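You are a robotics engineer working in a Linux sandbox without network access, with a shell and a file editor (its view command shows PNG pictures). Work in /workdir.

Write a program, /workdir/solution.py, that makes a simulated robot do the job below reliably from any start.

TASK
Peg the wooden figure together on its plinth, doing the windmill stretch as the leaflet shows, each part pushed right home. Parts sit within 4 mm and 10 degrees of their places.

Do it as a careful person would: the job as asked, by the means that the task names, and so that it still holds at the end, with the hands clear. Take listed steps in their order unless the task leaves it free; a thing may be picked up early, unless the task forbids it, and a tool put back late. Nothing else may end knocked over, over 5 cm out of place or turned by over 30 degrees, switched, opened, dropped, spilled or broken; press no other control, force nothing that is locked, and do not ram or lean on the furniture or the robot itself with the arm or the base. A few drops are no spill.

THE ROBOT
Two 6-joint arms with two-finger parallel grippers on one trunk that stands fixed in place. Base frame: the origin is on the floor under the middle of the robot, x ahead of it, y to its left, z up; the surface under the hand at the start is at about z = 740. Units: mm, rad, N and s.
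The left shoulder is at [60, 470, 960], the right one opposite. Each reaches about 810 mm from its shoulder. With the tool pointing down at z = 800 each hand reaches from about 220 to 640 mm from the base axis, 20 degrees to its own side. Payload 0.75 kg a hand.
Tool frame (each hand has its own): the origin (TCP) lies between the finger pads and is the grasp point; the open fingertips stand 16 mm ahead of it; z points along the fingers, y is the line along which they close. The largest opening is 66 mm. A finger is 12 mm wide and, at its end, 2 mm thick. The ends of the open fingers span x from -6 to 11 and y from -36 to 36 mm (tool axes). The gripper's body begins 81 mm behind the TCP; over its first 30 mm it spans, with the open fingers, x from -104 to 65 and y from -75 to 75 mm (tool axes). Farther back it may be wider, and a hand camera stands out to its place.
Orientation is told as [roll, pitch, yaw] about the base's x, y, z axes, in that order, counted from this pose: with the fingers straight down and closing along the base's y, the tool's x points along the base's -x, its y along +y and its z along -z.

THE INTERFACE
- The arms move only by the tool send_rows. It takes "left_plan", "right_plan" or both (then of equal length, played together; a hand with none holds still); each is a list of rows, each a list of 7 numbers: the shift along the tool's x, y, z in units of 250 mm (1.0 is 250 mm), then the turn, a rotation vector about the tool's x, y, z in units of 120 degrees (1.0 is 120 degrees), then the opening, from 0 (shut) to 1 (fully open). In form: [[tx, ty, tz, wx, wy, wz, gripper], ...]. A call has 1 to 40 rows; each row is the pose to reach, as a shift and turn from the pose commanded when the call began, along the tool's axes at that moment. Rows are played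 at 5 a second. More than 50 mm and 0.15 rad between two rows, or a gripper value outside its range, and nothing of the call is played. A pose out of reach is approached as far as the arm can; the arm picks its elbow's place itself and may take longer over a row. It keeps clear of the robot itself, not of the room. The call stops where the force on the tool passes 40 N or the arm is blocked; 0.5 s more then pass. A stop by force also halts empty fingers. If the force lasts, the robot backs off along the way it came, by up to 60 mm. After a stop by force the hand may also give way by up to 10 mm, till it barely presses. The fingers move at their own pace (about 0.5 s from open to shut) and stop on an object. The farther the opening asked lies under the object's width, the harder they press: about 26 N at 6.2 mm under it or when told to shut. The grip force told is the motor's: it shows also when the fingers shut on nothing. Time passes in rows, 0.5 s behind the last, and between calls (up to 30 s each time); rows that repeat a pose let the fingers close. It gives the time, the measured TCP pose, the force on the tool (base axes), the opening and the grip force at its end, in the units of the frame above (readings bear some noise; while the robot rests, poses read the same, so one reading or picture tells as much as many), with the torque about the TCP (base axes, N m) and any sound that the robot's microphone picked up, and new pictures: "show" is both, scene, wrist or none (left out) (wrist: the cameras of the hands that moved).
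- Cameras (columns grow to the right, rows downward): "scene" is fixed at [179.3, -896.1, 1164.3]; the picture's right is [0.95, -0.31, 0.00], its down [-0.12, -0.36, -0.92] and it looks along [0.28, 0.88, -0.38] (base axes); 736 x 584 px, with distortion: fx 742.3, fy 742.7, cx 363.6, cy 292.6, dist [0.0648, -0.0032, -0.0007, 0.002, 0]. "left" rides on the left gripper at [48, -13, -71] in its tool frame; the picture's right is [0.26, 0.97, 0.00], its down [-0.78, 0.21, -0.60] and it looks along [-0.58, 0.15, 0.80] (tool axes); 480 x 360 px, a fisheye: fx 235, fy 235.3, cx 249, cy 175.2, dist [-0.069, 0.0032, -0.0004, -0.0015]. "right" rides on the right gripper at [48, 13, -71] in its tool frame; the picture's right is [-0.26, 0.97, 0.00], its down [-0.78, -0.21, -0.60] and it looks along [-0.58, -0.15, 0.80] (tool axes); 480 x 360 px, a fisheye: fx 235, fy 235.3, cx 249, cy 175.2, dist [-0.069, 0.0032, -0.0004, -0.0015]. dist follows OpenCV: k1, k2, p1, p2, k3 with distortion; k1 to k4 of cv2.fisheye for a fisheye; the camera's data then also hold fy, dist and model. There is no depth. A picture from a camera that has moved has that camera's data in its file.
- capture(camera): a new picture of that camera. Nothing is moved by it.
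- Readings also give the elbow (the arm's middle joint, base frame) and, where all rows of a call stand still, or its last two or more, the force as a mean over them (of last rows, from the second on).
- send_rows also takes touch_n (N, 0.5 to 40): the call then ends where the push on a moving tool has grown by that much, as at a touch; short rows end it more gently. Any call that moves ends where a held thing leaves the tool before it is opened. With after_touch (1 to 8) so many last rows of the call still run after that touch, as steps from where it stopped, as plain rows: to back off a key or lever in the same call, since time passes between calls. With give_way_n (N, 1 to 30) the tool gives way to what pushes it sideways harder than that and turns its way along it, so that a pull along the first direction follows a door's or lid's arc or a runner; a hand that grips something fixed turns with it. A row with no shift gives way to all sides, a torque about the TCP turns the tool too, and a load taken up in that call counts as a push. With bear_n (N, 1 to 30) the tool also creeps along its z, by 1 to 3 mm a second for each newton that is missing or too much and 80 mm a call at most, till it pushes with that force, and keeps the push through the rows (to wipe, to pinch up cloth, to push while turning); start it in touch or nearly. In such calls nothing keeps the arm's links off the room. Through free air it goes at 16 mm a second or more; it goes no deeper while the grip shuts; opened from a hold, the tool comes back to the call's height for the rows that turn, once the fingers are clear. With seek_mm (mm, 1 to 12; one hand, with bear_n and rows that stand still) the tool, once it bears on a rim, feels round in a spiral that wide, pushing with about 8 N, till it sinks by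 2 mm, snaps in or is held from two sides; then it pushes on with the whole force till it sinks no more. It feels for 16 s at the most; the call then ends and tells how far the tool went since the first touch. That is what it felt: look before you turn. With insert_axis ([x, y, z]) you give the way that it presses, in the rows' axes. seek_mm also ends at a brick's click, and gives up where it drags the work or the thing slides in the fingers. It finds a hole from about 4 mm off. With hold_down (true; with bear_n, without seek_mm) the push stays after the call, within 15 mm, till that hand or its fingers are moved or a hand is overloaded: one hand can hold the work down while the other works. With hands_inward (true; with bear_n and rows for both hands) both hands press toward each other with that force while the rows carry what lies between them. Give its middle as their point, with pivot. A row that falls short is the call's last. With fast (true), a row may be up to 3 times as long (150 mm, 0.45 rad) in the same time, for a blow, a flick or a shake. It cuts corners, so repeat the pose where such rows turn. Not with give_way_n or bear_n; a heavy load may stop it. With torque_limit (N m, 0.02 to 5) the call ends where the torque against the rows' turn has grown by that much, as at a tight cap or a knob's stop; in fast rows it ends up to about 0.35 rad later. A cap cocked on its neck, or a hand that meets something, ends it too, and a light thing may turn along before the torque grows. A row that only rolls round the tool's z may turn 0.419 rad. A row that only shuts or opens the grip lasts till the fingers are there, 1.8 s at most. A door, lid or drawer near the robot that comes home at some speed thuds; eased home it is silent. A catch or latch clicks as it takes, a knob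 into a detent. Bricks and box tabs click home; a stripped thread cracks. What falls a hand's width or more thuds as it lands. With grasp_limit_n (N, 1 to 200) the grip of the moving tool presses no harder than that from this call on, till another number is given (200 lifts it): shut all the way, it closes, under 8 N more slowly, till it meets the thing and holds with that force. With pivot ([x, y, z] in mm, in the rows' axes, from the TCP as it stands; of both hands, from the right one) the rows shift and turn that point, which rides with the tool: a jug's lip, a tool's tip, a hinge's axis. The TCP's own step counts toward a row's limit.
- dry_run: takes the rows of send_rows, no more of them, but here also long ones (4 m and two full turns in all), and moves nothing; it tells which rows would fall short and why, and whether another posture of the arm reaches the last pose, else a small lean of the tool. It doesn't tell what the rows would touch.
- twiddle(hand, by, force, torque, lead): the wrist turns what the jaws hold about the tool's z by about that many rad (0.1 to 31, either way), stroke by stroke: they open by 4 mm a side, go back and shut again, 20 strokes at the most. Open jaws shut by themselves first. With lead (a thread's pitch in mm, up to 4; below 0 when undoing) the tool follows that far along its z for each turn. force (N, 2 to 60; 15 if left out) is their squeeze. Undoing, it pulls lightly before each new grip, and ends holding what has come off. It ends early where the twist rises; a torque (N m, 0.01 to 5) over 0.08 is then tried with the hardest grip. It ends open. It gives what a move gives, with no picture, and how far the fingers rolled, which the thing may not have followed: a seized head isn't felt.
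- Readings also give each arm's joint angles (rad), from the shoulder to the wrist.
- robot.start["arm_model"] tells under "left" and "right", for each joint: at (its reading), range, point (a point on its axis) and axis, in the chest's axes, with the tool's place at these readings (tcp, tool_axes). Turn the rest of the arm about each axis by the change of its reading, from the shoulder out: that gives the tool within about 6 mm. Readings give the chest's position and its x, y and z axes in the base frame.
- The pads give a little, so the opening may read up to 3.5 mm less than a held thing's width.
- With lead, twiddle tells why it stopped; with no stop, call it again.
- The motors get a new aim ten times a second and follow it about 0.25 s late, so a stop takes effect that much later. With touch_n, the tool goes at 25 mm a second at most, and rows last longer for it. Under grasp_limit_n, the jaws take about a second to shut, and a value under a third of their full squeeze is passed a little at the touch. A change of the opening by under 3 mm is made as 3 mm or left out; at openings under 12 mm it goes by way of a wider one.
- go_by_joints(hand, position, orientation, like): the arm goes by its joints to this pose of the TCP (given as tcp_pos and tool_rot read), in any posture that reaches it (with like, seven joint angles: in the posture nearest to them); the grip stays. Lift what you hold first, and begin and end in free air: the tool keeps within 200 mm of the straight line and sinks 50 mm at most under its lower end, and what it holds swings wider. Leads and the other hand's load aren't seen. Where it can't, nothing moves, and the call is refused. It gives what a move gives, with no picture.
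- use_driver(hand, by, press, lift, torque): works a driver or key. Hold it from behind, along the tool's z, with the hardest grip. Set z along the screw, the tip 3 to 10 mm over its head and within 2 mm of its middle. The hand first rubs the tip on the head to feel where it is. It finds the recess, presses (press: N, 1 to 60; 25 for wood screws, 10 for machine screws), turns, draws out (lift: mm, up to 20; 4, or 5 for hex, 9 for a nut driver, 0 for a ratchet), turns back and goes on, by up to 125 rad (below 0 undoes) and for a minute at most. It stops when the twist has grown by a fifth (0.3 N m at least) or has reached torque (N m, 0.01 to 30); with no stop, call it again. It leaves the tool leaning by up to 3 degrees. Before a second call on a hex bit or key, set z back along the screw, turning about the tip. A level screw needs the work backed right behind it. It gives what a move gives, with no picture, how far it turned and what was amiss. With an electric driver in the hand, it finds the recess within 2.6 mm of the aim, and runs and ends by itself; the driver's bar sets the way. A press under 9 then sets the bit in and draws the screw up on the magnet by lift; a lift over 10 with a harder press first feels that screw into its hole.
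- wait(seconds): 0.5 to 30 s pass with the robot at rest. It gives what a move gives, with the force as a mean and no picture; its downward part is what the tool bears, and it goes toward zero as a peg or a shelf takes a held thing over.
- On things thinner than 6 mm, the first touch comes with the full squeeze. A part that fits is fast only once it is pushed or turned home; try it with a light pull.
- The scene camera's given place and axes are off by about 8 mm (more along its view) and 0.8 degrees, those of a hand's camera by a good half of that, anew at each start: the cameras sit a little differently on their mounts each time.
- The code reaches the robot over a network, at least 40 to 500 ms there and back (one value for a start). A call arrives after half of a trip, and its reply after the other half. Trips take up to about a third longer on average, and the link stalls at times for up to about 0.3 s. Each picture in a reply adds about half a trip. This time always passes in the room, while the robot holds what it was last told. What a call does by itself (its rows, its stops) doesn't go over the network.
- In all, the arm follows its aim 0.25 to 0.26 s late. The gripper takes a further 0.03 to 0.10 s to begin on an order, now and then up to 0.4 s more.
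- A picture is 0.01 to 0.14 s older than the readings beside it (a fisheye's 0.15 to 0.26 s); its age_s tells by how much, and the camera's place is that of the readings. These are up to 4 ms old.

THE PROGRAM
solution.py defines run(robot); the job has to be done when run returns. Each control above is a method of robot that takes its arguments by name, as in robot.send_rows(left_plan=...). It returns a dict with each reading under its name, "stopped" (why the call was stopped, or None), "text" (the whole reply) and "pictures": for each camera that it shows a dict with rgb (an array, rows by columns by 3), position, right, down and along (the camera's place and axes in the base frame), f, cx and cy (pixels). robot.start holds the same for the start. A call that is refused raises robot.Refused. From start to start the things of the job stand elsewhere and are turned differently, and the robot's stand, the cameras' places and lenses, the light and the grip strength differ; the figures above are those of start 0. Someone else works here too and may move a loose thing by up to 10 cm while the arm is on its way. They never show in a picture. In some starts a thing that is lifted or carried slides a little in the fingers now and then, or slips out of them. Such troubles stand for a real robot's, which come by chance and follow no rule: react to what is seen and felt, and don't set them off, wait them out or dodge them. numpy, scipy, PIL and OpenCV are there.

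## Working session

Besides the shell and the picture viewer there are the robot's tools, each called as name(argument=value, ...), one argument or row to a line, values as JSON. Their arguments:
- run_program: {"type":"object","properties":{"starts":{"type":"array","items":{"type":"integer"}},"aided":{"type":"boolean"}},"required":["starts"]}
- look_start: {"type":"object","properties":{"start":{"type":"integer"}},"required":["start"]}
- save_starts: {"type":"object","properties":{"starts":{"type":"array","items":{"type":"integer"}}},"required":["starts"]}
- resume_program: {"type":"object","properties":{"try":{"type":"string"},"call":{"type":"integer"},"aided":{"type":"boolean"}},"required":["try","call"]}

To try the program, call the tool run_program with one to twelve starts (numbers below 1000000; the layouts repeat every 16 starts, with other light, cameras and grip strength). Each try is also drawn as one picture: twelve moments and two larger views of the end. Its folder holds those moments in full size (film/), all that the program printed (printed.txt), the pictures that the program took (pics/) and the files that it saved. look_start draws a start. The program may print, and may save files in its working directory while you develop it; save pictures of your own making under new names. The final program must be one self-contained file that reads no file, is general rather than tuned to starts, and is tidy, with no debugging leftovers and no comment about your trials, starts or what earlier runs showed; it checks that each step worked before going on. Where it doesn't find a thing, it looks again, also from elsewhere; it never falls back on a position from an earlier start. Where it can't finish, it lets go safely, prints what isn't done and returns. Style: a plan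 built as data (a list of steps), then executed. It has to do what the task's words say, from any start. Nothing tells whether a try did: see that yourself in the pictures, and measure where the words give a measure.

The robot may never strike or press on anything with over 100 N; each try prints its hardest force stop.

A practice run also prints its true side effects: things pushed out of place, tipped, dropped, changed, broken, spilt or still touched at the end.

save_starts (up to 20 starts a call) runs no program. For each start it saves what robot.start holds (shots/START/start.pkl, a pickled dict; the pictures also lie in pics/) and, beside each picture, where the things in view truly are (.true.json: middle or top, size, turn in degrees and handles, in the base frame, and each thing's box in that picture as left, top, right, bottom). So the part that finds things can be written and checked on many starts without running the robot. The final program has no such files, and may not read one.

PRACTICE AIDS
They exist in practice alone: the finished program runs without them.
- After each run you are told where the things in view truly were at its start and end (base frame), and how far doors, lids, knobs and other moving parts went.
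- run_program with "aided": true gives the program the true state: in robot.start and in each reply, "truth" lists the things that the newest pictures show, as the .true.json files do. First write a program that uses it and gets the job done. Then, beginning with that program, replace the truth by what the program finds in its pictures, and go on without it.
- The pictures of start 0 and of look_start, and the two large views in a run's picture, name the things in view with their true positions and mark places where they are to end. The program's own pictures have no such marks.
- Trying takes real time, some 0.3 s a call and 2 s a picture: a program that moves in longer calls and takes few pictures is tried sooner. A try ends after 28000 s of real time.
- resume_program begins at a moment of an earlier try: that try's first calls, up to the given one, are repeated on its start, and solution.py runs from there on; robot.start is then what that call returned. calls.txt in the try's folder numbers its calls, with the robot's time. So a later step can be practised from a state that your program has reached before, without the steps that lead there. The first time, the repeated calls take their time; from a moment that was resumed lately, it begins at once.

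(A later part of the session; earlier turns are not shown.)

```bash
cd /workdir && for d in runs/063_*; do echo $d $(grep -c TROUBLE $d/notes.txt); grep -E "TROUBLE|STOP|Error" $d/notes.txt | cut -c1-140 | head -12; done; python3 tools/trunks.py 063
```

```text
runs/063_start1073 1
[58]    STOP stopped in row 3 (right hand): the force on the tool changed by as much as was asked; the commanded pose now lies on the row's 
[482]    STOP stopped in row 3 (left hand): the force on the tool changed by as much as was asked; the commanded pose now lies on the row's 
[580] TROUBLE the head is not where it should be
runs/063_start210 6
[125] TROUBLE no shoe is to be seen
[148] TROUBLE no shoe is to be seen
[171] TROUBLE no shoe is to be seen
[194] TROUBLE no shoe is to be seen
[217] TROUBLE no shoe is to be seen
[240] TROUBLE no shoe is to be seen
runs/063_start213 4
[81] TROUBLE the shoe is not to be seen in the hand
[94]    STOP stopped in row 3 (left hand): the force on the tool changed by as much as was asked; the commanded pose now lies on the row's l
[142] TROUBLE the shoe is not to be seen in the hand
[193] TROUBLE the shoe is not to be seen in the hand
[283]    STOP stopped in row 3 (right hand): the force on the tool changed by as much as was asked; the commanded pose now lies on the row's
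[376] TROUBLE the shin lies otherwise than it seemed
[538]    STOP stopped in row 3 (right hand): the force on the tool changed by as much as was asked; the commanded pose now lies on the row's
runs/063_start217 6
[39]    STOP stopped in row 12 (right hand): the held thing left the tool; the commanded pose is now the measured one
[39] TROUBLE the right arm stopped: stopped in row 12 (right hand): the held thing left the tool; the commanded pose is now the measured one
[114] TROUBLE the shoe is not to be seen in the hand
[150] TROUBLE the shoe lies badly in the hand
[203]    STOP stopped in row 3 (right hand): the force on the tool changed by as much as was asked; the commanded pose now lies on the row's
[238] TROUBLE the shoe is not to be seen in the hand
[342]    STOP stopped in row 3 (right hand): the force on the tool changed by as much as was asked; the commanded pose now lies on the row's
[748]    STOP stopped in row 3 (left hand): the force on the tool changed by as much as was asked; the commanded pose now lies on the row's 
[772]    STOP stopped in row 15 (right hand): the held thing left the tool; the commanded pose is now the measured one
[772] TROUBLE the right arm stopped: stopped in row 15 (right hand): the held thing left the tool; the commanded pose is now the measured on
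[814]    STOP stopped in row 5 (right hand): the arm was blocked; the commanded pose is now the measured one
[814] TROUBLE the right arm stopped: stopped in row 5 (right hand): the arm was blocked; the commanded pose is now the measured one
runs/063_start220 5
[93] TROUBLE the shoe is not to be seen in the hand
[151] TROUBLE the shoe is not to be seen in the hand
[207] TROUBLE the shoe is not where it should be
[694] TROUBLE the hip block is not to be seen in the hand
[775] TROUBLE the hip block is not to be seen in the hand
[787]    STOP stopped in row 3 (right hand): the force on the tool changed by as much as was asked; the commanded pose now lies on the row's
runs/063_start222 3
[138] TROUBLE the shoe is not to be seen in the hand
[281] TROUBLE the thigh is not where it should be
[413] TROUBLE the thigh lies otherwise than it seemed
runs/063_start223 4
[57]    STOP stopped in row 3 (right hand): the force on the tool changed by as much as was asked; the commanded pose now lies on the row's 
[275] TROUBLE the thigh is not to be seen in the hand
[582] TROUBLE the trunk is not to be seen in the hand
[594]    STOP stopped in row 3 (right hand): the force on the tool changed by as much as was asked; the commanded pose now lies on the row's
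[606] TROUBLE the trunk is not where it should be
[646] TROUBLE the trunk is not where it should be
runs/063_start36 0
[280]    STOP stopped in row 3 (left hand): the force on the tool changed by as much as was asked; the commanded pose now lies on the row's 
[362]    STOP stopped in row 3 (right hand): the force on the tool changed by as much as was asked; the commanded pose now lies on the row's
[509]    STOP stopped in row 3 (left hand): the force on the tool changed by as much as was asked; the commanded pose now lies on the row's 
runs/063_start63 0
[498]    STOP stopped in row 3 (left hand): the force on the tool changed by as much as was asked; the commanded pose now lies on the row's 
3_start1073 454 l 55 [385 F21 op 65.3 65.3 65.3 swing [1] [1, 1, 1] calls 17 []
3_start1073 488 r 55 seat F21 op 64.4 64.4 64.4 swing [0] [0, 0, 1, 1] calls 24 []
63_start213 640 l 35 seat F33 op 64.7 64.7 64.7 swing [0] [0, 0, 0, 0] calls 22 []
63_start217 721 l 25 [336 F22 op 64.8 64.8 64.8 swing [0] [0, 0, 0] calls 16 []
63_start217 754 r 55 seat F23 op 64.9 66.0 66.0 swing [0] [] calls 23 [' the right arm stopped: stopped in row 1']
63_start217 789 r 45 seat F22 op 64.9 64.9 64.1 swing [0] [-7, -8, -8, -8] calls 26 [' the right arm stopped: stopped in row 5']
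63_start217 844 r 25 seat F22 op 64.9 64.9 64.9 swing [0] [-1, -1, -1] calls 26 []
63_start220 881 l 15 [331 F24 op 64.2 64.2 64.2 swing [-1] [0, 0, 0] calls 18 []
63_start220 917 r 55 seat F25 op 64.5 64.5 64.5 swing [0] [0, 0, 0, 0] calls 27 []
63_start222 681 l 15 [355 F21 op 64.8 64.8 64.8 swing [0] [1, 1, 1] calls 18 []
63_start222 717 r 45 seat F23 op 64.8 65.1 65.1 swing [1] [0, 1, 1, 1] calls 22 []
63_start223 521 l 55 [350 F22 op 65.2 65.2 65.2 swing [3] [3, 3, 3] calls 17 []
63_start223 556 r 45 seat F20 op 65.5 61.9 61.6 swing [0] [4, 4, 4] calls 20 [' the trunk is not to be seen in the hand']
63_start223 604 right 25 no grasp [' the trunk is not where it should be']
63_start223 612 r 160 any F21 op 65.4 64.2 64.2 swing [-2] [-2, -2, -2] calls 17 [' the trunk is not where it should be']
63_start223 652 r 35 seat F22 op 65.0 65.0 65.0 swing [0] [0, 0, 0, 2] calls 21 []
063_start36 481 l 55 [329 F23 op 64.7 64.7 64.7 swing [1] [1, 1, 1] calls 17 []
063_start36 515 r 45 seat F23 op 64.1 63.3 63.3 swing [0] [0, 20, 20, 26] calls 28 []
063_start63 467 l 55 [342 F22 op 65.1 63.3 63.3 swing [1] [4, 4, 4, 4] calls 18 []
063_start63 504 r 55 seat F22 op 64.8 64.8 64.8 swing [0] [0, 0, 0, 0] calls 35 []
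```

View /workdir/runs/063_start210/film.png

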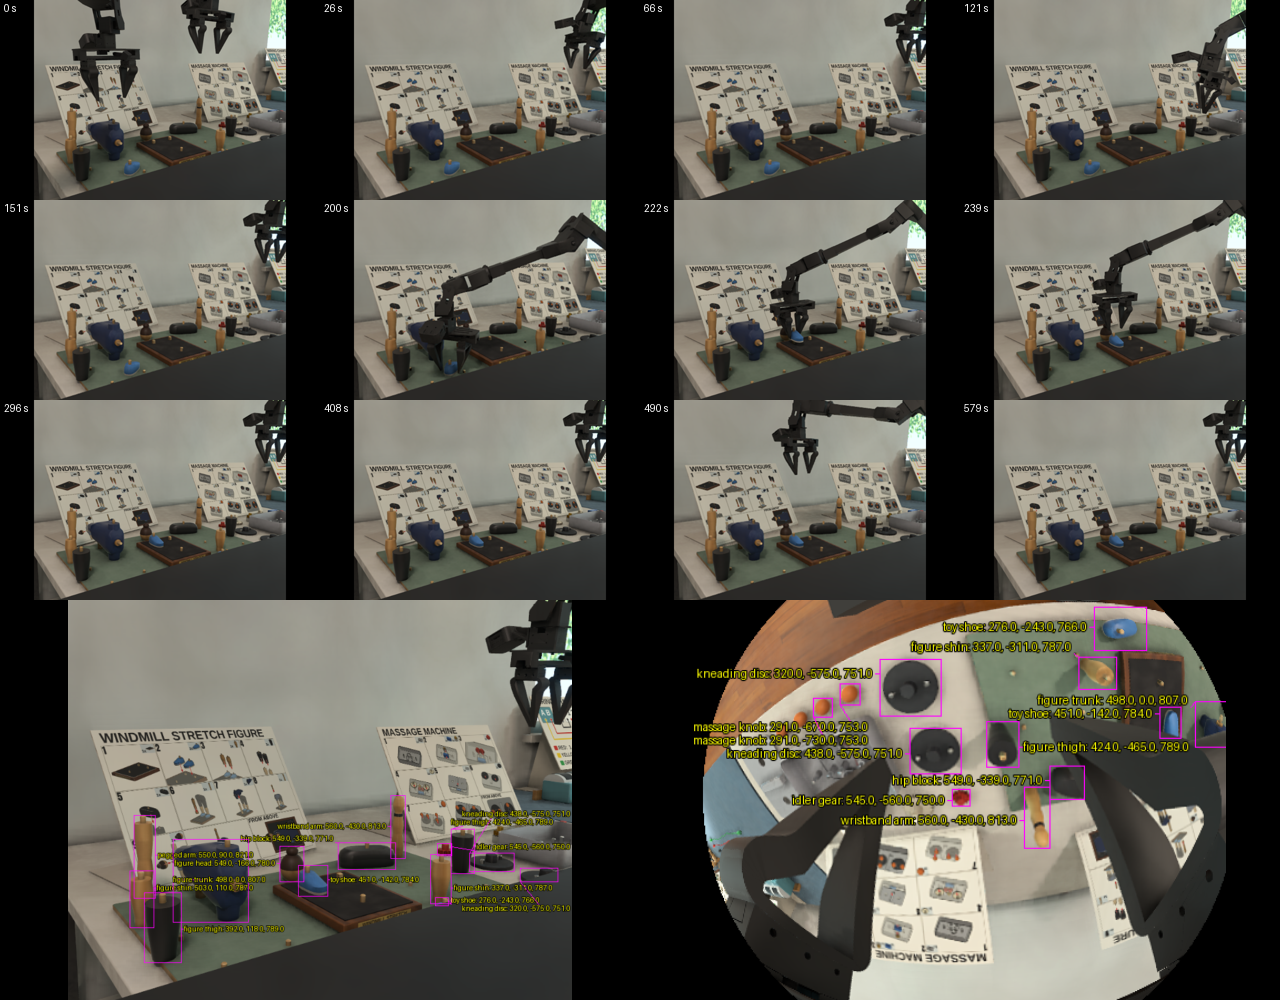

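```bash
cd /workdir && cat dev/find.py
```

```text
from holds import *

# ---------------------------------------------------------------- finding the board

BOARD_TOP = 749


def guess_board(views):
    """How well the kit board fits, and its rough frame: a green oblong that faces the robot, with a black mat on it."""
    cell, height = 6, 18
    x, y = np.meshgrid(np.arange(-50, 1050, cell), np.arange(-800, 800, cell), indexing='ij')
    maps = []
    for colour, z in ((GREEN, 0), (BLACK, height)):
        points = np.dstack([x, y, np.full(x.shape, BOARD_TOP + z)])
        cells = [(view, view.cells(view.project(points))) for view in views]
        votes = sum((2 * view.chance(*at)[colour] - 1) * view.clear[at] for view, at in cells)
        maps.append((votes / np.maximum(1, sum(view.clear[at] for view, at in cells)) ** 0.5).astype(np.float32))
    offsets = np.dstack(np.meshgrid(*[np.arange(-68, 69) * cell] * 2, indexing='ij'))
    best = -np.inf, None
    for yaw in np.radians(np.arange(-80, 81, 5)):
        local = offsets @ rot_z(yaw)[:2, :2]
        beyond = (np.abs(local - BOARD_MIDDLE) - BOARD_HALF).max(-1)
        mat, plinth = (np.abs(local) < (85, 65)).all(-1), (np.abs(local) < (100, 80)).all(-1)
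        green = np.where(beyond < 0, 1 - 2.0 * plinth, -0.5 * (beyond < 45))
        fit = sum(cv2.filter2D(votes, -1, kernel, borderType=cv2.BORDER_CONSTANT)
                  for votes, kernel in zip(maps, (green, 2.0 * mat))) / (np.abs(green).sum() + 2 * mat.sum())
        at = np.unravel_index(np.argmax(fit), fit.shape)
        if fit[at] > best[0]:
            best = fit[at], frame([x[at], y[at], BOARD_TOP], rot_z(yaw))
    return best


# ---------------------------------------------------------------- finding the parts

STANDING = doubt([2.5, 2.5, 0.3], [0.004, 0.004, 0.08])
# How surely a part must have been seen: from afar, after one closer look, and after two.
SURE = (1.15, 1.0, 0.85)
SPECKS = {kind: SHAPES[kind].specks(64) for kind in HOLDS}
PAINTS = {kind: [colour for colour in TINTS if (colours == colour).mean() > 0.2]
          for kind, (_, _, colours) in SPECKS.items()}


class Clues:
    """How much each pixel of some views speaks for a part of each colour, in percent, given the known things."""

    def __init__(self, world, views, known):
        self.views, self.maps = views, []
        for view in views:
            chance = view.chance()
            akin = np.tensordot(AKIN, chance, 1)
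            gain, free = 2 * akin - 1, view.clear.astype(np.float32)
            for thing in known:
                if thing is world.board or not view.covers(thing):
                    continue
                inside = np.zeros_like(view.clear)
                hull = cv2.convexHull(np.rint(view.project(carry(thing.pose, SKINS[thing.kind]))).astype(np.int32))
                cv2.fillConvexPoly(inside, hull, 1)
                inside = cv2.dilate(inside, np.ones((3, 3))) > 0
                if thing is world.plinth:
                    own = chance[:, inside][[BLACK, BROWN, HAIR]].sum(0)
                    gain[:, inside] = np.where(gain[:, inside] > 0, gain[:, inside] * (1 - own), gain[:, inside])
                else:
                    free[inside] *= np.clip(1 - 1.3 * akin[:, inside][PAINTS[thing.kind] + [WOOD]].max(0), 0, 1)
            free *= 100
            gain *= free
            self.maps.append((np.rint(gain, out=gain).astype(np.int8), np.rint(free).astype(np.int8)))

    def hint(self, kind, points):
        """How much the views agree that these points lie inside such a part."""
        votes = 0
        for view, (gain, _) in zip(self.views, self.maps):
            votes = votes + gain[PAINTS[kind]].max(0)[view.cells(view.project(points))] / 100
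        return votes

    def fit(self, kind, poses):
        """For each pose, up to 1: how well the part's colours fill its outline and end there."""
        points, normals, colours = SPECKS[kind]
        points, normals = carry(poses, points), normals @ np.swapaxes(poses[:, :3, :3], 1, 2)
        total, seen = 0, 0.4
        for view, (gain, free) in zip(self.views, self.maps):
            eye = view.pose[:3, 3]
            pixel = np.linalg.norm(points[:, :1] - eye, axis=-1) / view.focal[0]
            facing = (unit(eye - points) * normals).sum(-1)
            share = np.where(facing > -0.1, 0.4 + facing, 0)
            share /= share.sum(1, keepdims=True)
            rim = np.maximum(0, 0.4 - np.abs(facing))
            inner = view.cells(view.project(points - normals * (0.5 + pixel)[..., None]))
            outer = view.cells(view.project(points + normals * (2 + 1.5 * pixel)[..., None]))
            spill = (rim * np.maximum(gain[(colours, *outer)], 0)).sum(1) / (rim.sum(1) + 0.1)
            weight = np.minimum(1, 1.2 / pixel[:, 0]) / 100
            total = total + weight * ((share * gain[(colours, *inner)]).sum(1) - 0.8 * spill)
            seen = seen + weight * (share * free[inner]).sum(1)
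        return total / seen


def grounded(kind, places):
    """The places, in the board's frame, raised or lowered till the part touches the table, the board or the plinth."""
    points = carry(places, SPECKS[kind][0])
    on_board = (np.abs(points[..., :2] - BOARD_MIDDLE) < BOARD_HALF).all(-1)
    on_plinth = (np.abs(points[..., :2]) < (88, 68)).all(-1)
    ground = np.where(on_plinth, 18, np.where(on_board, 0, -BOARD_THICKNESS))
    return shifted(places, (ground - points[..., 2]).max(1)[:, None] * UP)


def jostled(kind, poses, mm, rad, rng):
    """The poses, shifted and turned at random about the part's middle."""
    middles = carry(poses, SHAPES[kind].centre)
    R = Rotation.from_rotvec(rng.normal(size=middles.shape) * rad).as_matrix() @ poses[:, :3, :3]
    return frame(middles + rng.normal(size=middles.shape) * mm - R @ SHAPES[kind].centre, R)


def distinct(kind, poses, fits, count, apart):
    """Indices of the best poses, no two of them alike."""
    marks = carry(poses, [(0, 0, 0), (0, 0, 50), (0, 0, 0) if kind in ROUND else (40, 0, 0)]).reshape(len(poses), -1)
    chosen, fits = [], fits.copy()
    while len(chosen) < count and np.isfinite(fits.max()):
        chosen.append(np.argmax(fits))
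        fits[np.linalg.norm(marks - marks[chosen[-1]], axis=1) < apart] = -np.inf
    return chosen


def guess_places(world, clues, kind):
    """A few likely poses of such a part, standing or lying anywhere on or beside the board."""
    rng, shape, count = world.rng, SHAPES[kind], 3000
    postures = np.array([np.eye(3)] * 5 + [RESTS[kind][:3, :3], rot_x(np.pi)]
                        + [rot(angle) for rot in (rot_x, rot_y) for angle in (-np.pi / 2, np.pi / 2)])
    heights = np.array([-((shape.points - shape.centre) @ R[2]).min() for R in postures])
    grid = np.dstack(np.meshgrid(np.arange(-230, 310, 6), np.arange(-450, 451, 6), 0))
    spots = grid + heights[:, None, None, None] * UP
    points = carry(world.board.pose, spots.reshape(-1, 3))
    hints = np.where(points[:, 0] > STAND_FRONT + 30, clues.hint(kind, points), 0).reshape(spots.shape[:-1])
    odds = np.maximum(hints, 0.01).astype(float) ** 3
    odds /= ndimage.gaussian_filter(odds.mean(0), 5) ** 0.6 + 0.01
    picked = np.unravel_index(rng.choice(odds.size, count, p=odds.ravel() / odds.sum()), odds.shape)
    R = rot_z(rng.uniform(0, 2 * np.pi, count)) @ postures[picked[0]]
    places = grounded(kind, frame(spots[picked] - R @ shape.centre, R))
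    for keep, size in ((40, 1), (24, 0.7), (14, 0.5), (8, 0.35), (6, 0.25), (4, 0.15), (3, 0)):
        places = places[distinct(kind, places, clues.fit(kind, world.board.pose @ places), keep, 25)]
        if size:
            many = np.repeat(places, 500 // len(places), 0)
            rad = size * np.where(rng.random((len(many), 1)) < 0.5, (0, 0, 0.5), (0.3, 0.3, 0.3))
            places = np.concatenate([places, grounded(kind, jostled(kind, many, 6 * size, rad, rng))])
    return world.board.pose @ places


def trace_alone(views, kind, pose, deviations, known, reach=8):
    """Fits one part to the edges in views whose cameras are settled; gives its pose and the share of edges found."""
    belief, views = Belief(), [copy.copy(view) for view in views]
    for view in views:
        view.camera = Thing(belief, 'camera', view.pose, doubt(0.3, 0.001))
    part = Thing(belief, kind, pose, deviations)
    traces = belief.absorb(views, [part], [*known, part], reach)
    return part.pose, sum(trace.matches() for trace in traces) / (sum(len(trace.points) for trace in traces) + 15)


def refit(world, views, part, near):
    """Seeks a part close to these poses, and, if held, swung or hanging; gives its pose and its share of edges."""
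    known = [thing for thing in world.things if thing is not part]
    clues, poses = Clues(world, views, known), np.array(near)
    for size in (1, 0.6, 0.4, 0.25, 0.15):
        many = np.repeat(poses, 600 // len(poses), 0)
        poses = np.concatenate([poses, jostled(part.kind, many, 6 * size, 0.2 * size, world.rng)])
        poses = poses[distinct(part.kind, poses, clues.fit(part.kind, poses), 5, 6)]
    guesses = [*near, *poses]
    if isinstance(part.carrier, Arm):
        pivot, angles = carry(part.carrier.pose, TIP), np.arange(-2, 2, 0.05)
        rise = unit(pivot - part.middle)
        swung = part.carrier.pose @ frame(TIP, rot_y(angles)) @ frame(-TIP) @ part.place
        hanging = frame(pivot, rot_z(angles) @ turn(unit(np.cross(rise, UP)) * slant(rise))) @ frame(-pivot) @ part.pose
        for poses, count in ((swung, 6), (hanging, 3)):
            guesses.extend(poses[distinct(part.kind, poses, clues.fit(part.kind, poses), count, 8)])
    fits = [trace_alone(views, part.kind, guess, doubt(2.5, 0.06), known, 16) for guess in guesses]
    return max(fits, key=lambda found: found[1])


def find_part(world, views, kind, known):
    """The best pose for one more such part, how surely it was seen, and how far that pose may be off."""
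    clues, found = Clues(world, views, known), []
    for guess in guess_places(world, clues, kind):
        pose, edges = trace_alone(views, kind, guess, doubt(3, 0.1), known)
        deviations, place = doubt(3, 0.08), inverse(world.board.pose) @ pose
        if place[2, 2] > 0.97 and abs(place[2, 3]) < 6:
            upright = frame(place[:3, 3] * (1, 1, 0), rot_z(np.arctan2(place[1, 0], place[0, 0])))
            standing_pose, standing_edges = trace_alone(views, kind, world.board.pose @ upright, STANDING, known)
            if standing_edges > 0.9 * edges:
                pose, edges, deviations = standing_pose, standing_edges, STANDING
        found.append((edges + clues.fit(kind, pose[None])[0], pose, deviations))
    return max(found, key=lambda each: each[0])


# ---------------------------------------------------------------- looking about


def park(world, arm):
    """Takes the arm aside, to where it hides least of the board from the scene camera."""
    if arm.parked is None:
        spots = np.array([(x, arm.side * y, z) for x, y in ((290, 470), (280, 560), (240, 630), (280, 380))
                          for z in (1040, 1130)])
        postures = arm.joints_for(frame(spots, DOWN))
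        centres, radii = arm.balls(postures, FULL_OPENING)
        eye = world.cameras['scene'].pose[:3, 3]
        targets = [(x, y, z) for x in (-100, 25, 150) for y in (-250, -100, 0, 100, 250)
                   for z in (20, 20 + 200 * (y == 0))]
        rays, centres = unit(carry(world.board.pose, targets) - eye), centres[:, radii > 0] - eye
        hidden = (np.linalg.norm(np.cross(centres[:, :, None], rays), axis=-1) < radii[radii > 0, None]).any(1).sum(1)
        arm.parked = postures[np.argmin(hidden + 0.3 * np.arange(len(spots)) + 99 * (joint_margin(postures) < 0))]
    if way_length(arm.q, arm.parked) > 40:
        travel(world, arm, arm.parked)


def vantage(world, arm, target, earlier, far):
    """A posture from which the hand's camera sees the target from about this far, and from a new side."""
    choices = np.meshgrid(np.radians(AROUND), np.radians([15, 28, 40, 50]), np.array([0.85, 1, 1.2]) * far)
    heading, tilt, reach = np.reshape(choices, (3, -1))
    ways = (rot_z(heading) @ rot_y(-tilt)) @ -UP
    R = rot_z(heading) @ rot_y(0.3 - tilt) @ DOWN
    eyes = target - ways * reach[:, None]
    postures = arm.joints_for(frame(eyes - R @ arm.camera.place[:3, 3], R))
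    novelty = np.full(len(ways), 0.7)
    for eye in earlier:
        novelty = np.minimum(novelty, np.linalg.norm(ways - unit(target - eye), axis=1))
    costs = (way_length(arm.q, postures) / 4000 + np.abs(reach / far - 1) / 2 + np.abs(tilt - 0.6) / 3
             + np.abs(postures[:, [3, 5]]).sum(1) / 12 - novelty)
    usable = np.flatnonzero(joint_margin(postures) > 0.05)
    for i in usable[np.argsort(costs[usable])]:
        if room_of(world, arm, postures[i:i + 1])[0] >= ROOMY:
            return postures[i]
    return None


def look_over(world, arm, targets, far=360, earlier=()):
    """Views of each of these places from the hand's camera; the belief is corrected by what they show."""
    views = []
    arm.opening_asked = FULL_OPENING
    for target in targets:
        posture = vantage(world, arm, target, [view.pose[:3, 3] for view in [*earlier, *views]], far)
        if posture is not None:
            travel(world, arm, posture)
            views += world.look(arm.hand, enough=0.8)
    return views


def look_at(world, target, far, earlier):
    """A view of the place from the nearer hand, and from another side than the earlier views."""
    arm = min(world.arms.values(), key=lambda each: np.linalg.norm(each.shoulder - target))
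    park(world, world.other(arm))
    return look_over(world, arm, [target], far, earlier)


def locate(world, kind, views, sweeps):
    """Adds one more part of this kind to the world; looks closer at what may be one, and then at the sweeps."""
    sweeps, visited = list(sweeps), []
    while True:
        sure, pose, deviations = find_part(world, views, kind, standing(world))
        middle = carry(pose, SHAPES[kind].centre)
        visits = sum(np.linalg.norm(middle - place) < 50 for place in visited)
        if sure > SURE[min(visits, 2)]:
            return world.add(kind, world.board, pose, deviations)
        if sure > 0.6 and visits < 2 and len(visited) < 6:
            visited.append(middle)
            target, far = middle, 240
        elif sweeps:
            target, far = carry(world.board.pose, sweeps.pop(0)), 320
        else:
            return None
        views[:] = views[-13:] + look_at(world, target, far, views)


SWEEPS = [(x, y, 20) for x in (-110, 130) for y in (-230, 0, 230)] + [(0, -380, 10), (0, 380, 10)]
# The parts of the kit, the large ones first, so that none is taken for a smaller one.
STOCK = ['trunk', 'hip block', 'pegged arm', 'wristband arm', 'thigh', 'thigh', 'shin', 'shin', 'head', 'shoe', 'shoe']


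def missing(world):
    kinds = list(STOCK)
    for thing in world.things[2:]:
        kinds.remove(thing.kind)
    return kinds


def take_stock(world, views, near=None):
    """Finds the parts whose places are not known, looking near this point of the board first."""
    sweeps = SWEEPS if near is None else sorted(SWEEPS, key=lambda sweep: np.linalg.norm(sweep - near))
    for kind in missing(world):
        sure, pose, deviations = find_part(world, views, kind, standing(world))
        if sure > SURE[0]:
            world.add(kind, world.board, pose, deviations)
    for kind in missing(world):
        locate(world, kind, views, sweeps)


def find_board(world):
    """Finds the board and the plinth; where the first pictures do not show them, from other places."""
    pictures = world.robot.start['pictures']
    for y in (250, 450, 120, None):
        views = [world.view(name, pictures.get(name)) for name in world.cameras]
        fit, pose = guess_board(views)
        world.board = world.add('board', None, pose, doubt([18, 18, 3], [1e-4, 1e-4, 0.05]))
        world.plinth = world.add('plinth', world.board, pose, doubt([2, 2, 0.1], [1e-4, 1e-4, 0.02]))
        world.absorb(views[-1:])
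        if fit > 0.15 and world.seen(world.plinth)[0] > 0.33:
            return
        world.belief.retract()
        if y is None and fit > 0.3:
            return
        world.things, world.board, world.plinth = [], None, None
        if y is None:
            raise Trouble('the kit board is not to be seen')
        for arm in world.arms.values():
            world.glide(arm, frame([290, arm.side * y, 1080], DOWN), 30)
        pictures = {}


def follow_plinth(world):
    """Finds the plinth anew if the last look missed it; tells whether it, or the whole board, has been moved."""
    def missed():
        share, count = world.seen(world.plinth)
        return share < 0.35 and count > 40

    views = world.look('scene') if missed() else None
    return missed() and any(world.reconsider(views, thing.slots, doubt([40, 40, 0], [0, 0, 0.15]))
                            for thing in (world.plinth, world.board))


def survey(world):
    """Looks the board over with every camera and finds the parts."""
    if world.board is None:
        for arm in world.arms.values():
            world.find_fingers(arm)
        find_board(world)
    views = []
    for arm in world.arms.values():
        park(world, world.other(arm))
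        targets = [(x, arm.side * y, 20) for x, y in ((-30, 0), (-40, 190), (50, 190))]
        views += look_over(world, arm, carry(world.board.pose, targets))
    park(world, arm)
    views += world.look('scene')
    for name, camera in world.cameras.items():
        world.greens[name] = np.median([view.green for view in views if view.camera is camera], 0)
    take_stock(world, views)
```

```bash
cd /workdir && grep -E "find|TROUBLE|==|RECONS" runs/063_start210/notes.txt | cut -c1-170 | head -60
```

```text
[18]    find trunk 1.19 7 views [501.4  -8.6 807.3] tilt 0 true [498   0 807] yaw0 tilt0 foot749
[18]    find hip block 1.27 7 views [ 556.2 -342.8  771.2] tilt 0 true [ 549 -339  771] yaw-21 tilt0 foot749
[18]    find pegged arm 1.07 7 views [553.5  80.8 821.2] tilt 0 true [550  90 821] yaw0 tilt0 foot749
[18]    find wristband arm 1.17 7 views [ 567.7 -434.4  812.7] tilt 0 true [ 560 -430  813] yaw0 tilt0 foot749
[18]    find thigh 1.02 7 views [ 432.6 -469.   787.7] tilt 1 true [ 424 -465  789] yaw-49 tilt0 foot749
[18]    find thigh 1.01 7 views [ 432.8 -469.4  787.7] tilt 1 true [ 424 -465  789] yaw-49 tilt0 foot749
[18]    find shin 1.24 7 views [ 345.2 -315.3  787.2] tilt 0 true [ 337 -311  787] yaw255 tilt0 foot749
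[18]    find shin 1.02 7 views [506.1 101.2 787.2] tilt 0 true [503 110 787] yaw95 tilt0 foot749
[18]    find head 1.10 7 views [ 557.6 -169.8  779.8] tilt 0 true [ 549 -166  780] yaw219 tilt0 foot749
[18]    find shoe 1.01 7 views [363.4 -12.9 766.3] tilt 0 true [361  -4 766] yaw126 tilt0 foot749
[18]    find shoe 1.01 7 views [363.4 -12.9 766.3] tilt 0 true [361  -4 766] yaw126 tilt0 foot749
[18]    find pegged arm 1.04 7 views [553.3  80.9 821.2] tilt 0 true [550  90 821] yaw0 tilt0 foot749
[20]    find pegged arm 1.07 8 views [555.6  80.8 821.1] tilt 0 true [550  90 821] yaw0 tilt0 foot749
[20]    find thigh 0.99 8 views [399.8 115.  789.3] tilt 0 true [392 118 789] yaw235 tilt0 foot749
[22]    find thigh 1.12 9 views [399.9 114.9 789.3] tilt 0 true [392 118 789] yaw235 tilt0 foot749
[22]    find thigh 1.03 9 views [ 432.4 -469.1  787.8] tilt 1 true [ 424 -465  789] yaw-49 tilt0 foot749
[25]    find thigh 1.10 10 views [ 433.1 -469.   789.2] tilt 0 true [ 424 -465  789] yaw-49 tilt0 foot749
[25]    find shin 1.01 10 views [507.2 101.  787.2] tilt 0 true [503 110 787] yaw95 tilt0 foot749
[28]    find shin 1.10 11 views [511.  107.2 787.3] tilt 0 true [503 110 787] yaw95 tilt0 foot749
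[28]    find head 1.16 11 views [ 557.8 -169.8  779.8] tilt 0 true [ 549 -166  780] yaw219 tilt0 foot749
[28]    find shoe 1.01 11 views [366.9 -10.  766.3] tilt 0 true [361  -4 766] yaw126 tilt0 foot749
[31]    find shoe 1.08 12 views [369.1  -8.4 766.3] tilt 0 true [361  -4 766] yaw126 tilt0 foot749
[31]    find shoe 0.29 12 views [646.8 160.3 750.8] tilt 135 true [361  -4 766] yaw126 tilt0 foot749
[34]    find shoe 0.56 13 views [ 283.6 -247.8  766. ] tilt 0 true [ 276 -243  766] yaw-79 tilt0 foot749
[36]    find shoe 0.65 14 views [ 283.4 -247.8  766. ] tilt 0 true [ 276 -243  766] yaw-79 tilt0 foot749
[38]    find shoe 0.82 14 views [ 284.3 -247.5  766. ] tilt 0 true [ 276 -243  766] yaw-79 tilt0 foot749
[40]    find shoe 0.95 14 views [ 284.3 -247.5  766. ] tilt 0 true [ 276 -243  766] yaw-79 tilt0 foot749
[41]    find shoe 0.47 1 views [668.4  78.6 755.5] tilt 111 true [361  -4 766] yaw126 tilt0 foot749
[41]    find shoe 0.45 1 views [705.6 142.9 751.7] tilt 116 true [361  -4 766] yaw126 tilt0 foot749
[43]    find shoe 0.50 2 views [624.9  85.9 773.2] tilt 114 true [361  -4 766] yaw126 tilt0 foot749
[45]    find shoe 0.54 3 views [590.6 163.4 755.9] tilt 112 true [361  -4 766] yaw126 tilt0 foot749
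[48]    find shoe 0.47 4 views [626.8  83.9 774.5] tilt 109 true [361  -4 766] yaw126 tilt0 foot749
[51]    find shoe 0.42 5 views [609.8 156.4 752.9] tilt 117 true [361  -4 766] yaw126 tilt0 foot749
[53]    find shoe 0.45 6 views [586.1 145.6 765.5] tilt 113 true [361  -4 766] yaw126 tilt0 foot749
[56]    find shoe 0.34 7 views [527.3 149.3 751.3] tilt 145 true [361  -4 766] yaw126 tilt0 foot749
[59]    find shoe 0.41 8 views [ 257.1 -612.4  752.9] tilt 143 true [ 276 -243  766] yaw-79 tilt0 foot749
[62]    find shoe 0.57 9 views [ 249.9 -611.2  762.5] tilt 126 true [ 276 -243  766] yaw-79 tilt0 foot749
[62] == take shoe right tilt 0  at (-2, 0, 12) t=171 -> seat
[104]    find shoe 0.45 1 views [658.4 145.8 758.1] tilt 109 true [ 451 -142  784] yaw0 tilt0 foot767
[104]    find shoe 0.56 1 views [ 642.2 -197.6  757.1] tilt 108 true [ 451 -142  784] yaw0 tilt0 foot767
[106]    find shoe 0.48 2 views [652.1 174.  768. ] tilt 105 true [ 451 -142  784] yaw0 tilt0 foot767
[108]    find shoe 0.54 3 views [ 623.2 -429.5  760.1] tilt 111 true [ 451 -142  784] yaw0 tilt0 foot767
[111]    find shoe 0.46 4 views [539.7 157.6 758.6] tilt 127 true [ 451 -142  784] yaw0 tilt0 foot767
[114]    find shoe 0.46 5 views [591.  180.2 764.4] tilt 121 true [ 451 -142  784] yaw0 tilt0 foot767
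[116]    find shoe 0.41 6 views [563.3 161.5 766.4] tilt 111 true [ 451 -142  784] yaw0 tilt0 foot767
[119]    find shoe 0.44 7 views [258.  136.6 756.3] tilt 170 true [ 451 -142  784] yaw0 tilt0 foot767
[122]    find shoe 0.33 8 views [564.1 275.8 761.1] tilt 124 true [ 451 -142  784] yaw0 tilt0 foot767
[125]    find shoe 0.45 9 views [ 263.8 -586.9  750.4] tilt 153 true [ 276 -243  766] yaw-79 tilt0 foot749
[125] TROUBLE no shoe is to be seen
[127]    find shoe 0.49 1 views [646.7  79.1 766.5] tilt 112 true [ 451 -142  784] yaw0 tilt0 foot767
[127]    find shoe 0.45 1 views [613.9 167.4 753.7] tilt 104 true [ 451 -142  784] yaw0 tilt0 foot767
[129]    find shoe 0.48 2 views [630.  181.  767.6] tilt 107 true [ 451 -142  784] yaw0 tilt0 foot767
[131]    find shoe 0.43 3 views [ 706.5 -411.9  754.7] tilt 122 true [ 451 -142  784] yaw0 tilt0 foot767
[134]    find shoe 0.47 4 views [649.1 173.2 766.9] tilt 106 true [ 451 -142  784] yaw0 tilt0 foot767
[137]    find shoe 0.42 5 views [552.7 152.9 768.3] tilt 103 true [ 451 -142  784] yaw0 tilt0 foot767
[139]    find shoe 0.42 6 views [580.1 151.3 768.6] tilt 100 true [ 451 -142  784] yaw0 tilt0 foot767
[142]    find shoe 0.35 7 views [595.3 154.4 766.2] tilt 116 true [ 451 -142  784] yaw0 tilt0 foot767
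[145]    find shoe 0.41 8 views [ 260.  -623.1  752.8] tilt 142 true [ 276 -243  766] yaw-79 tilt0 foot749
[148]    find shoe 0.45 9 views [ 251.6 -606.6  750.7] tilt 153 true [ 276 -243  766] yaw-79 tilt0 foot749
[148] TROUBLE no shoe is to be seen
```

```bash
cd /workdir && cat dev/cam.py && cat tools/mont.py && ls runs/063_start210/ov | tr '\n' ' ' | cut -c1-900
```

```text
from geom import *

# ---------------------------------------------------------------- pictures

# Log brightness, red against blue and greenness of each material, counted from the kit board's green.
TINT_AXES = np.array([[1 / 3, 1 / 3, 1 / 3], [1, 0, -1], [-0.5, 1, -0.5]], np.float32)
TINTS = {
    GREEN: ((-0.05, 0.00, 0.000), (0.30, 0.06, 0.030)),
    WHITE: ((0.45, 0.08, -0.110), (0.25, 0.06, 0.028)),
    WOOD: ((0.05, 0.60, -0.030), (0.35, 0.17, 0.035)),
    BLACK: ((-0.90, 0.03, -0.110), (0.38, 0.07, 0.028)),
    BLUE: ((-0.05, -0.72, -0.080), (0.35, 0.19, 0.035)),
    NAVY: ((-0.60, -0.44, -0.200), (0.38, 0.15, 0.035)),
    BROWN: ((-0.50, 0.52, -0.110), (0.35, 0.15, 0.040)),
    HAIR: ((-0.68, 0.30, -0.150), (0.33, 0.09, 0.030)),
}
# What each material may pass for in shadow or in bright light.
AKIN = np.eye(len(TINTS), dtype=np.float32)
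AKIN[WOOD, [BROWN, HAIR]] = 0.9, 0.4
AKIN[BROWN, [WOOD, HAIR]] = 0.8, 0.8
AKIN[HAIR, [BROWN, BLACK]] = 0.7, 0.4
AKIN[BLACK, HAIR] = 0.5
AKIN[NAVY, [BLUE, BLACK]] = 0.8, 0.2
AKIN[BLUE, NAVY] = 0.8


def sample(image, pixels):
    pixels = pixels.astype(np.float32)
    return cv2.remap(image, pixels[..., 0], pixels[..., 1], cv2.INTER_LINEAR, borderMode=cv2.BORDER_REPLICATE)


def peak(tints, guess, windows):
    """The middle of the crowd of tints about the guess, sought in ever narrower windows; the guess if there is none."""
    for window in windows:
        near = (np.abs(tints - guess) < window).all(1)
        if near.sum() > 400:
            guess = np.median(tints[near], 0)
    return np.array(guess)


def told_pose(picture):
    u, _, vt = np.linalg.svd(np.column_stack([picture[k] for k in ('right', 'down', 'along')]))
    return frame(picture['position'], u @ vt)


class View:
    """A picture with its lens and the camera's frame (x right, y down, z along)."""

    STEP = [0.2, 0.4, 0.4, 0, -0.4, -0.4, -0.2]

    def __init__(self, picture, camera, green=None, gain=1):
        self.camera, self.pose = camera, camera.pose
        self.smooth = cv2.GaussianBlur(np.asarray(picture['rgb'], np.float32) * np.float32(gain), (0, 0), 0.7)
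        self.fisheye = picture.get('model') == 'fisheye'
        self.focal = np.array([picture['f'], picture.get('fy', picture['f'])], float)
        self.middle = np.array([picture['cx'], picture['cy']], float)
        self.dist = np.r_[picture.get('dist', []), np.zeros(5)]
        height, width = self.smooth.shape[:2]
        self.clear = np.zeros((height, width), np.uint8)
        self.clear[3:-3, 3:-3] = 1
        if self.fisheye:
            y, x = np.ogrid[:height, :width]
            self.clear[np.hypot(x - self.middle[0], y - self.middle[1]) > 0.96 * self.focal[0]] = 0
        self._classify(green)

    def _classify(self, green):
        tint = np.log(self.smooth + 10) @ TINT_AXES.T
        self.green = green
        if green is None:
            pool = tint[::2, ::2][self.clear[::2, ::2] > 0]
            grey = peak(pool, (5.1, 0.12, 0.024), [(0.8, 0.25, 0.045), (0.8, 0.15, 0.03), (0.8, 0.1, 0.03)])
            self.green = peak(pool, (4.65, grey[1] - 0.05, grey[2] + 0.104), [(0.8, 0.15, 0.04), (0.8, 0.1, 0.04)])
        tint -= self.green.astype(np.float32)
        odds = np.empty((len(TINTS), *tint.shape[:2]), np.float32)
        for colour, (mean, deviation) in TINTS.items():
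            far = np.square((tint - np.float32(mean)) / np.float32(deviation)).sum(-1)
            odds[colour] = (1 + far / 6) ** -4.5 * (3e-4 / np.prod(deviation)) ** 0.5
        odds *= 255 / (odds.sum(0) + 3e-4)
        self._chance = np.rint(odds, out=odds).astype(np.uint8)

    def chance(self, rows=slice(None), columns=slice(None)):
        """How likely these pixels are to show each of the materials."""
        return self._chance[:, rows, columns] / np.float32(255)

    def lens(self, p):
        x, y, z = p[..., 0], p[..., 1], p[..., 2]
        k = self.dist
        if self.fisheye:
            r = np.maximum(np.hypot(x, y), 1e-9)
            t = np.minimum(np.arctan2(r, z), 1.6)
            s = t * t
            scale = t * (1 + s * (k[0] + s * (k[1] + s * (k[2] + s * k[3])))) / r
            u, v = x * scale, y * scale
        else:
            z = np.maximum(z, 1e-3)
            x, y = np.clip(x / z, -1.5, 1.5), np.clip(y / z, -1.5, 1.5)
            s = x * x + y * y
            scale = 1 + s * (k[0] + s * (k[1] + s * k[4]))
            u = x * scale + 2 * k[2] * x * y + k[3] * (s + 2 * x * x)
            v = y * scale + k[2] * (s + 2 * y * y) + 2 * k[3] * x * y
        return np.stack([u, v], -1) * self.focal + self.middle

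    def project(self, points):
        return self.lens((points - self.pose[:3, 3]) @ self.pose[:3, :3])

    def rays(self, pixels):
        K = np.array([[self.focal[0], 0, self.middle[0]], [0, self.focal[1], self.middle[1]], [0, 0, 1]])
        pixels = np.asarray(pixels, float).reshape(-1, 1, 2)
        if self.fisheye:
            flat = cv2.fisheye.undistortPoints(pixels, K, self.dist[:4])
        else:
            flat = cv2.undistortPoints(pixels, K, self.dist[:5])
        return unit(np.c_[flat[:, 0], np.ones(len(flat))]) @ self.pose[:3, :3].T

    def cells(self, pixels):
        """Row and column of the pixels; those outside the picture fall on its masked border."""
        height, width = self.clear.shape
        return (np.clip(np.rint(pixels[..., 1]), 0, height - 1).astype(int),
                np.clip(np.rint(pixels[..., 0]), 0, width - 1).astype(int))

    def shows(self, pixels):
        return self.clear[self.cells(pixels)] > 0

    def covers(self, thing):
        """Whether the thing may lie within the picture's cone."""
        way = thing.middle - self.pose[:3, 3]
        far = np.linalg.norm(way)
        if far < thing.shape.radius:
            return True
        return np.arccos(way @ self.pose[:3, 2] / far) - np.arcsin(thing.shape.radius / far) < 1.0

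    def mask(self, points, margin):
        """Takes the hull of these points' images out of the picture."""
        hull = cv2.convexHull(np.rint(self.project(points)).astype(np.int32))
        cv2.fillConvexPoly(self.clear, hull, 0)
        cv2.polylines(self.clear, [hull], True, 0, 2 * margin + 1)

    def mask_balls(self, balls):
        for centre, radius in zip((balls[:, :3] - self.pose[:3, 3]) @ self.pose[:3, :3], balls[:, 3]):
            far = np.linalg.norm(centre)
            if centre[2] > 0.3 * far > 0.3 * radius:
                size = 1.15 * self.focal[0] * np.arcsin(radius / far) + 2
                cv2.circle(self.clear, tuple(np.rint(self.lens(centre)).astype(int).tolist()), int(size), 0, -1)

    def slope(self, points, normals):
        """How far the points' images move along their normals for each millimetre that they move."""
        moved = self.project(points[:, None] + np.r_[np.zeros((1, 3)), np.eye(3) * 0.01])
        return np.einsum('nij,nj->ni', moved[:, 1:] - moved[:, :1], normals) * 100

    def find_edges(self, pixels, normals, behind, beyond, reach):
        """Looks along each normal for the change from one colour to the other; gives offsets and their worth."""
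        steps = np.arange(-reach - 4, reach + 5)
        line = pixels[:, None] + normals[:, None] * steps[:, None]
        rows, columns = self.cells(line)
        clear = self.clear[rows, columns].astype(np.float32)
        change, plain, each = 0, self.chance(rows, columns), np.arange(len(pixels))
        for chance in (plain, np.tensordot(AKIN, plain, 1)):
            own = chance[behind, each]
            own = np.where((beyond >= 0)[:, None], (own - chance[beyond, each]) * 0.65, own)
            change = np.maximum(change, ndimage.correlate1d(own, self.STEP, axis=1))
        ground = plain[GREEN] * ((beyond < 0) & (behind != GREEN))[:, None]
        change = np.maximum(change, ndimage.correlate1d(-ground, self.STEP, axis=1))
        change *= ndimage.minimum_filter1d(clear, 7, axis=1)
        best = 4 + np.argmax((change * np.exp(-0.7 * (steps / (reach + 1)) ** 2))[:, 4:-4], 1)
        worth = change[each, best]
        offset = steps[best].astype(float)
        fine = np.arange(-3, 3.1, 0.5)
        for _ in range(3):
            strip = sample(self.smooth, pixels[:, None] + normals[:, None] * (offset[:, None] + fine)[..., None])
            step = strip[:, 10] - strip[:, 2]
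            rise = np.maximum(np.einsum('nkc,nc->nk', strip[:, 2:] - strip[:, :-2], step), 0) ** 2
            rise *= np.exp(-0.5 * (fine[1:-1] / 1.8) ** 2)
            offset += np.clip(1.3 * (rise @ fine[1:-1]) / (rise.sum(1) + 1e-6), -1, 1)
        worth = np.clip((worth - 0.15) * 2, 0, 1) * np.clip((np.linalg.norm(step, axis=1) - 5) / 20, 0, 1)
        return offset, worth * (np.abs(offset - steps[best]) < 2.2)


def unhidden(view, points, blockers):
    """Which of the points the view has in plain sight."""
    eye = view.pose[:3, 3]
    seen = np.flatnonzero(view.shows(view.project(points)))
    for blocker in blockers:
        ray, middle = points[seen] - eye, blocker.middle - eye
        along = np.clip(ray @ middle / np.square(ray).sum(1), 0, 1)
        near = np.flatnonzero(np.square(ray * along[:, None] - middle).sum(1) < blocker.shape.radius ** 2)
        if len(near):
            seen = np.delete(seen, near[blocker.hides(points[seen[near]], eye)])
    return seen


class Trace:
    """Where a picture shows the edges of a thing, searched as far from their place as the covariance allows."""

    FLAWS = np.diag(np.square([0.15, 0.15, 0.15, 0.002, 0.002, 0.002]))

    def __init__(self, view, thing, blockers, covariance, reach):
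        self.view, self.thing = view, thing
        eye, pose = view.pose[:3, 3], thing.pose
        index, across, behind, beyond = thing.shape.outline(carry(inverse(pose), eye))
        points, across = carry(pose, thing.shape.points[index]), across @ pose[:3, :3].T
        pixels = view.project(points)
        keep = unhidden(view, points, blockers)
        beside = points[keep] + 1.5 * across[keep]
        past = beside + unit(beside - eye) * 2 * thing.shape.radius
        keep = keep[(behind[keep] != thing.shape.lofts[0].colours[0]) | (beyond[keep] >= 0) | ~thing.hides(past, eye)]
        keep = keep[np.unique(np.floor(pixels[keep] / 3) @ (1, 4096) + 0.1 * behind[keep], return_index=True)[1]]
        points, across, pixels = points[keep], across[keep], pixels[keep]
        along = view.project(points + 0.1 * np.cross(across, unit(eye - points))) - pixels
        normals = unit(along[:, ::-1] * (1, -1))
        self.normals = normals * np.sign(((view.project(points + 0.1 * across) - pixels) * normals).sum(1))[:, None]
        slope = view.slope(points, self.normals)
        self.leeway = np.hypot(1.2, 0.4 * np.linalg.norm(slope, axis=1))
        self.slopes = np.c_[slope, np.cross(points - pose[:3, 3], slope)]
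        self.points, self.found, self.worth, self.reach = thing.shape.points[index[keep]], pixels, np.zeros(0), 0
        if len(keep):
            scatter = np.sqrt(np.abs(((self.slopes @ covariance) * self.slopes).sum(1)))
            self.reach = int(np.clip(2.5 * np.percentile(scatter, 80), 3, reach))
            offset, self.worth = view.find_edges(pixels, self.normals, behind[keep], beyond[keep], self.reach)
            self.found = pixels + self.normals * offset[:, None]

    def misses(self):
        return ((self.view.project(carry(self.thing.pose, self.points)) - self.found) * self.normals).sum(1)

    def matches(self):
        """How many of the edge points were found where they should be."""
        return int(((np.abs(self.misses()) < self.leeway) & (self.worth > 0.2)).sum())

    def evidence(self, sharpness):
        """Weight matrix and gradient of the misses against a nudge of the thing, allowing for blur and model flaws."""
        miss, tolerance = self.misses(), np.maximum(0.7 * self.leeway, sharpness * self.reach)
        weight = self.worth / (1 + (miss / tolerance) ** 2) ** 2 / (1 + self.reach ** 2 / 4)
        weighted = self.slopes * weight[:, None]
        swell, softness = weighted.sum(0), weight.sum() + 0.4 ** -2
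        information = weighted.T @ self.slopes - np.outer(swell, swell) / softness
        gradient = weighted.T @ miss - swell * (weight @ miss) / softness
        damping = np.linalg.inv(np.eye(6) + information @ self.FLAWS)
        return damping @ information, damping @ gradient
import sys,glob
from PIL import Image, ImageDraw
def mont(files,out,cols=3,scale=1.0,rot=False):
    ims=[Image.open(f).convert('RGB') for f in files]
    if rot: ims=[i.rotate(180) for i in ims]
    w=int(max(i.width for i in ims)*scale);h=int(max(i.height for i in ims)*scale)
    rows=(len(ims)+cols-1)//cols
    M=Image.new('RGB',(w*cols,h*rows))
    for k,(i,f) in enumerate(zip(ims,files)):
        j=i.resize((int(i.width*scale),int(i.height*scale)),Image.LANCZOS)
        ImageDraw.Draw(j).text((3,3),f.split('/')[-1],fill=(255,255,0))
        M.paste(j,((k%cols)*w,(k//cols)*h))
    M.save(out)
if __name__=='__main__':
    out,cols,scale,rot=sys.argv[1:5]
    mont(sys.argv[5:],out,int(cols),float(scale),rot=='1')
001_0.jpg 002_0.jpg 005_0.jpg 007_0.jpg 009_0.jpg 012_0.jpg 014_0.jpg 016_0.jpg 018_0.jpg 020_0.jpg 022_0.jpg 025_0.jpg 028_0.jpg 031_0.jpg 034_0.jpg 036_0.jpg 038_0.jpg 040_0.jpg 041_0.jpg 043_0.jpg 045_0.jpg 048_0.jpg 051_0.jpg 053_0.jpg 056_0.jpg 059_0.jpg 062_0.jpg 065_0.jpg 067_0.jpg 069_0.jpg 071_0.jpg 074_0.jpg 079_0.jpg 082_0.jpg 082_1.jpg 085_0.jpg 085_1.jpg 088_0.jpg 088_1.jpg 099_0.jpg 099_1.jpg 103_0.jpg 103_1.jpg 104_0.jpg 106_0.jpg 108_0.jpg 111_0.jpg 114_0.jpg 116_0.jpg 119_0.jpg 122_0.jpg 125_0.jpg 127_0.jpg 129_0.jpg 131_0.jpg 134_0.jpg 137_0.jpg 139_0.jpg 142_0.jpg 145_0.jpg 148_0.jpg 150_0.jpg 152_0.jpg 154_0.jpg 157_0.jpg 160_0.jpg 162_0.jpg 165_0.jpg 168_0.jpg 171_0.jpg 173_0.jpg 175_0.jpg 177_0.jpg 180_0.jpg 183_0.jpg 185_0.jpg 188_0.jpg 191_0.jpg 194_0.jpg 196_0.jpg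 198_0.jpg 200_0.jpg 203_0.jpg 206_0.jpg 208_0.jpg 211_0.jpg 214_0.jpg 217_0.jpg 219_0.jpg 221_0.jpg 
```

```bash
cd /workdir/runs/063_start210/ov && python3 ../../../tools/mont.py /tmp/m.png 3 0.55 0 012_0.jpg 014_0.jpg 034_0.jpg 040_0.jpg 041_0.jpg 043_0.jpg 045_0.jpg 106_0.jpg 108_0.jpg
```

```text
(no output)
```

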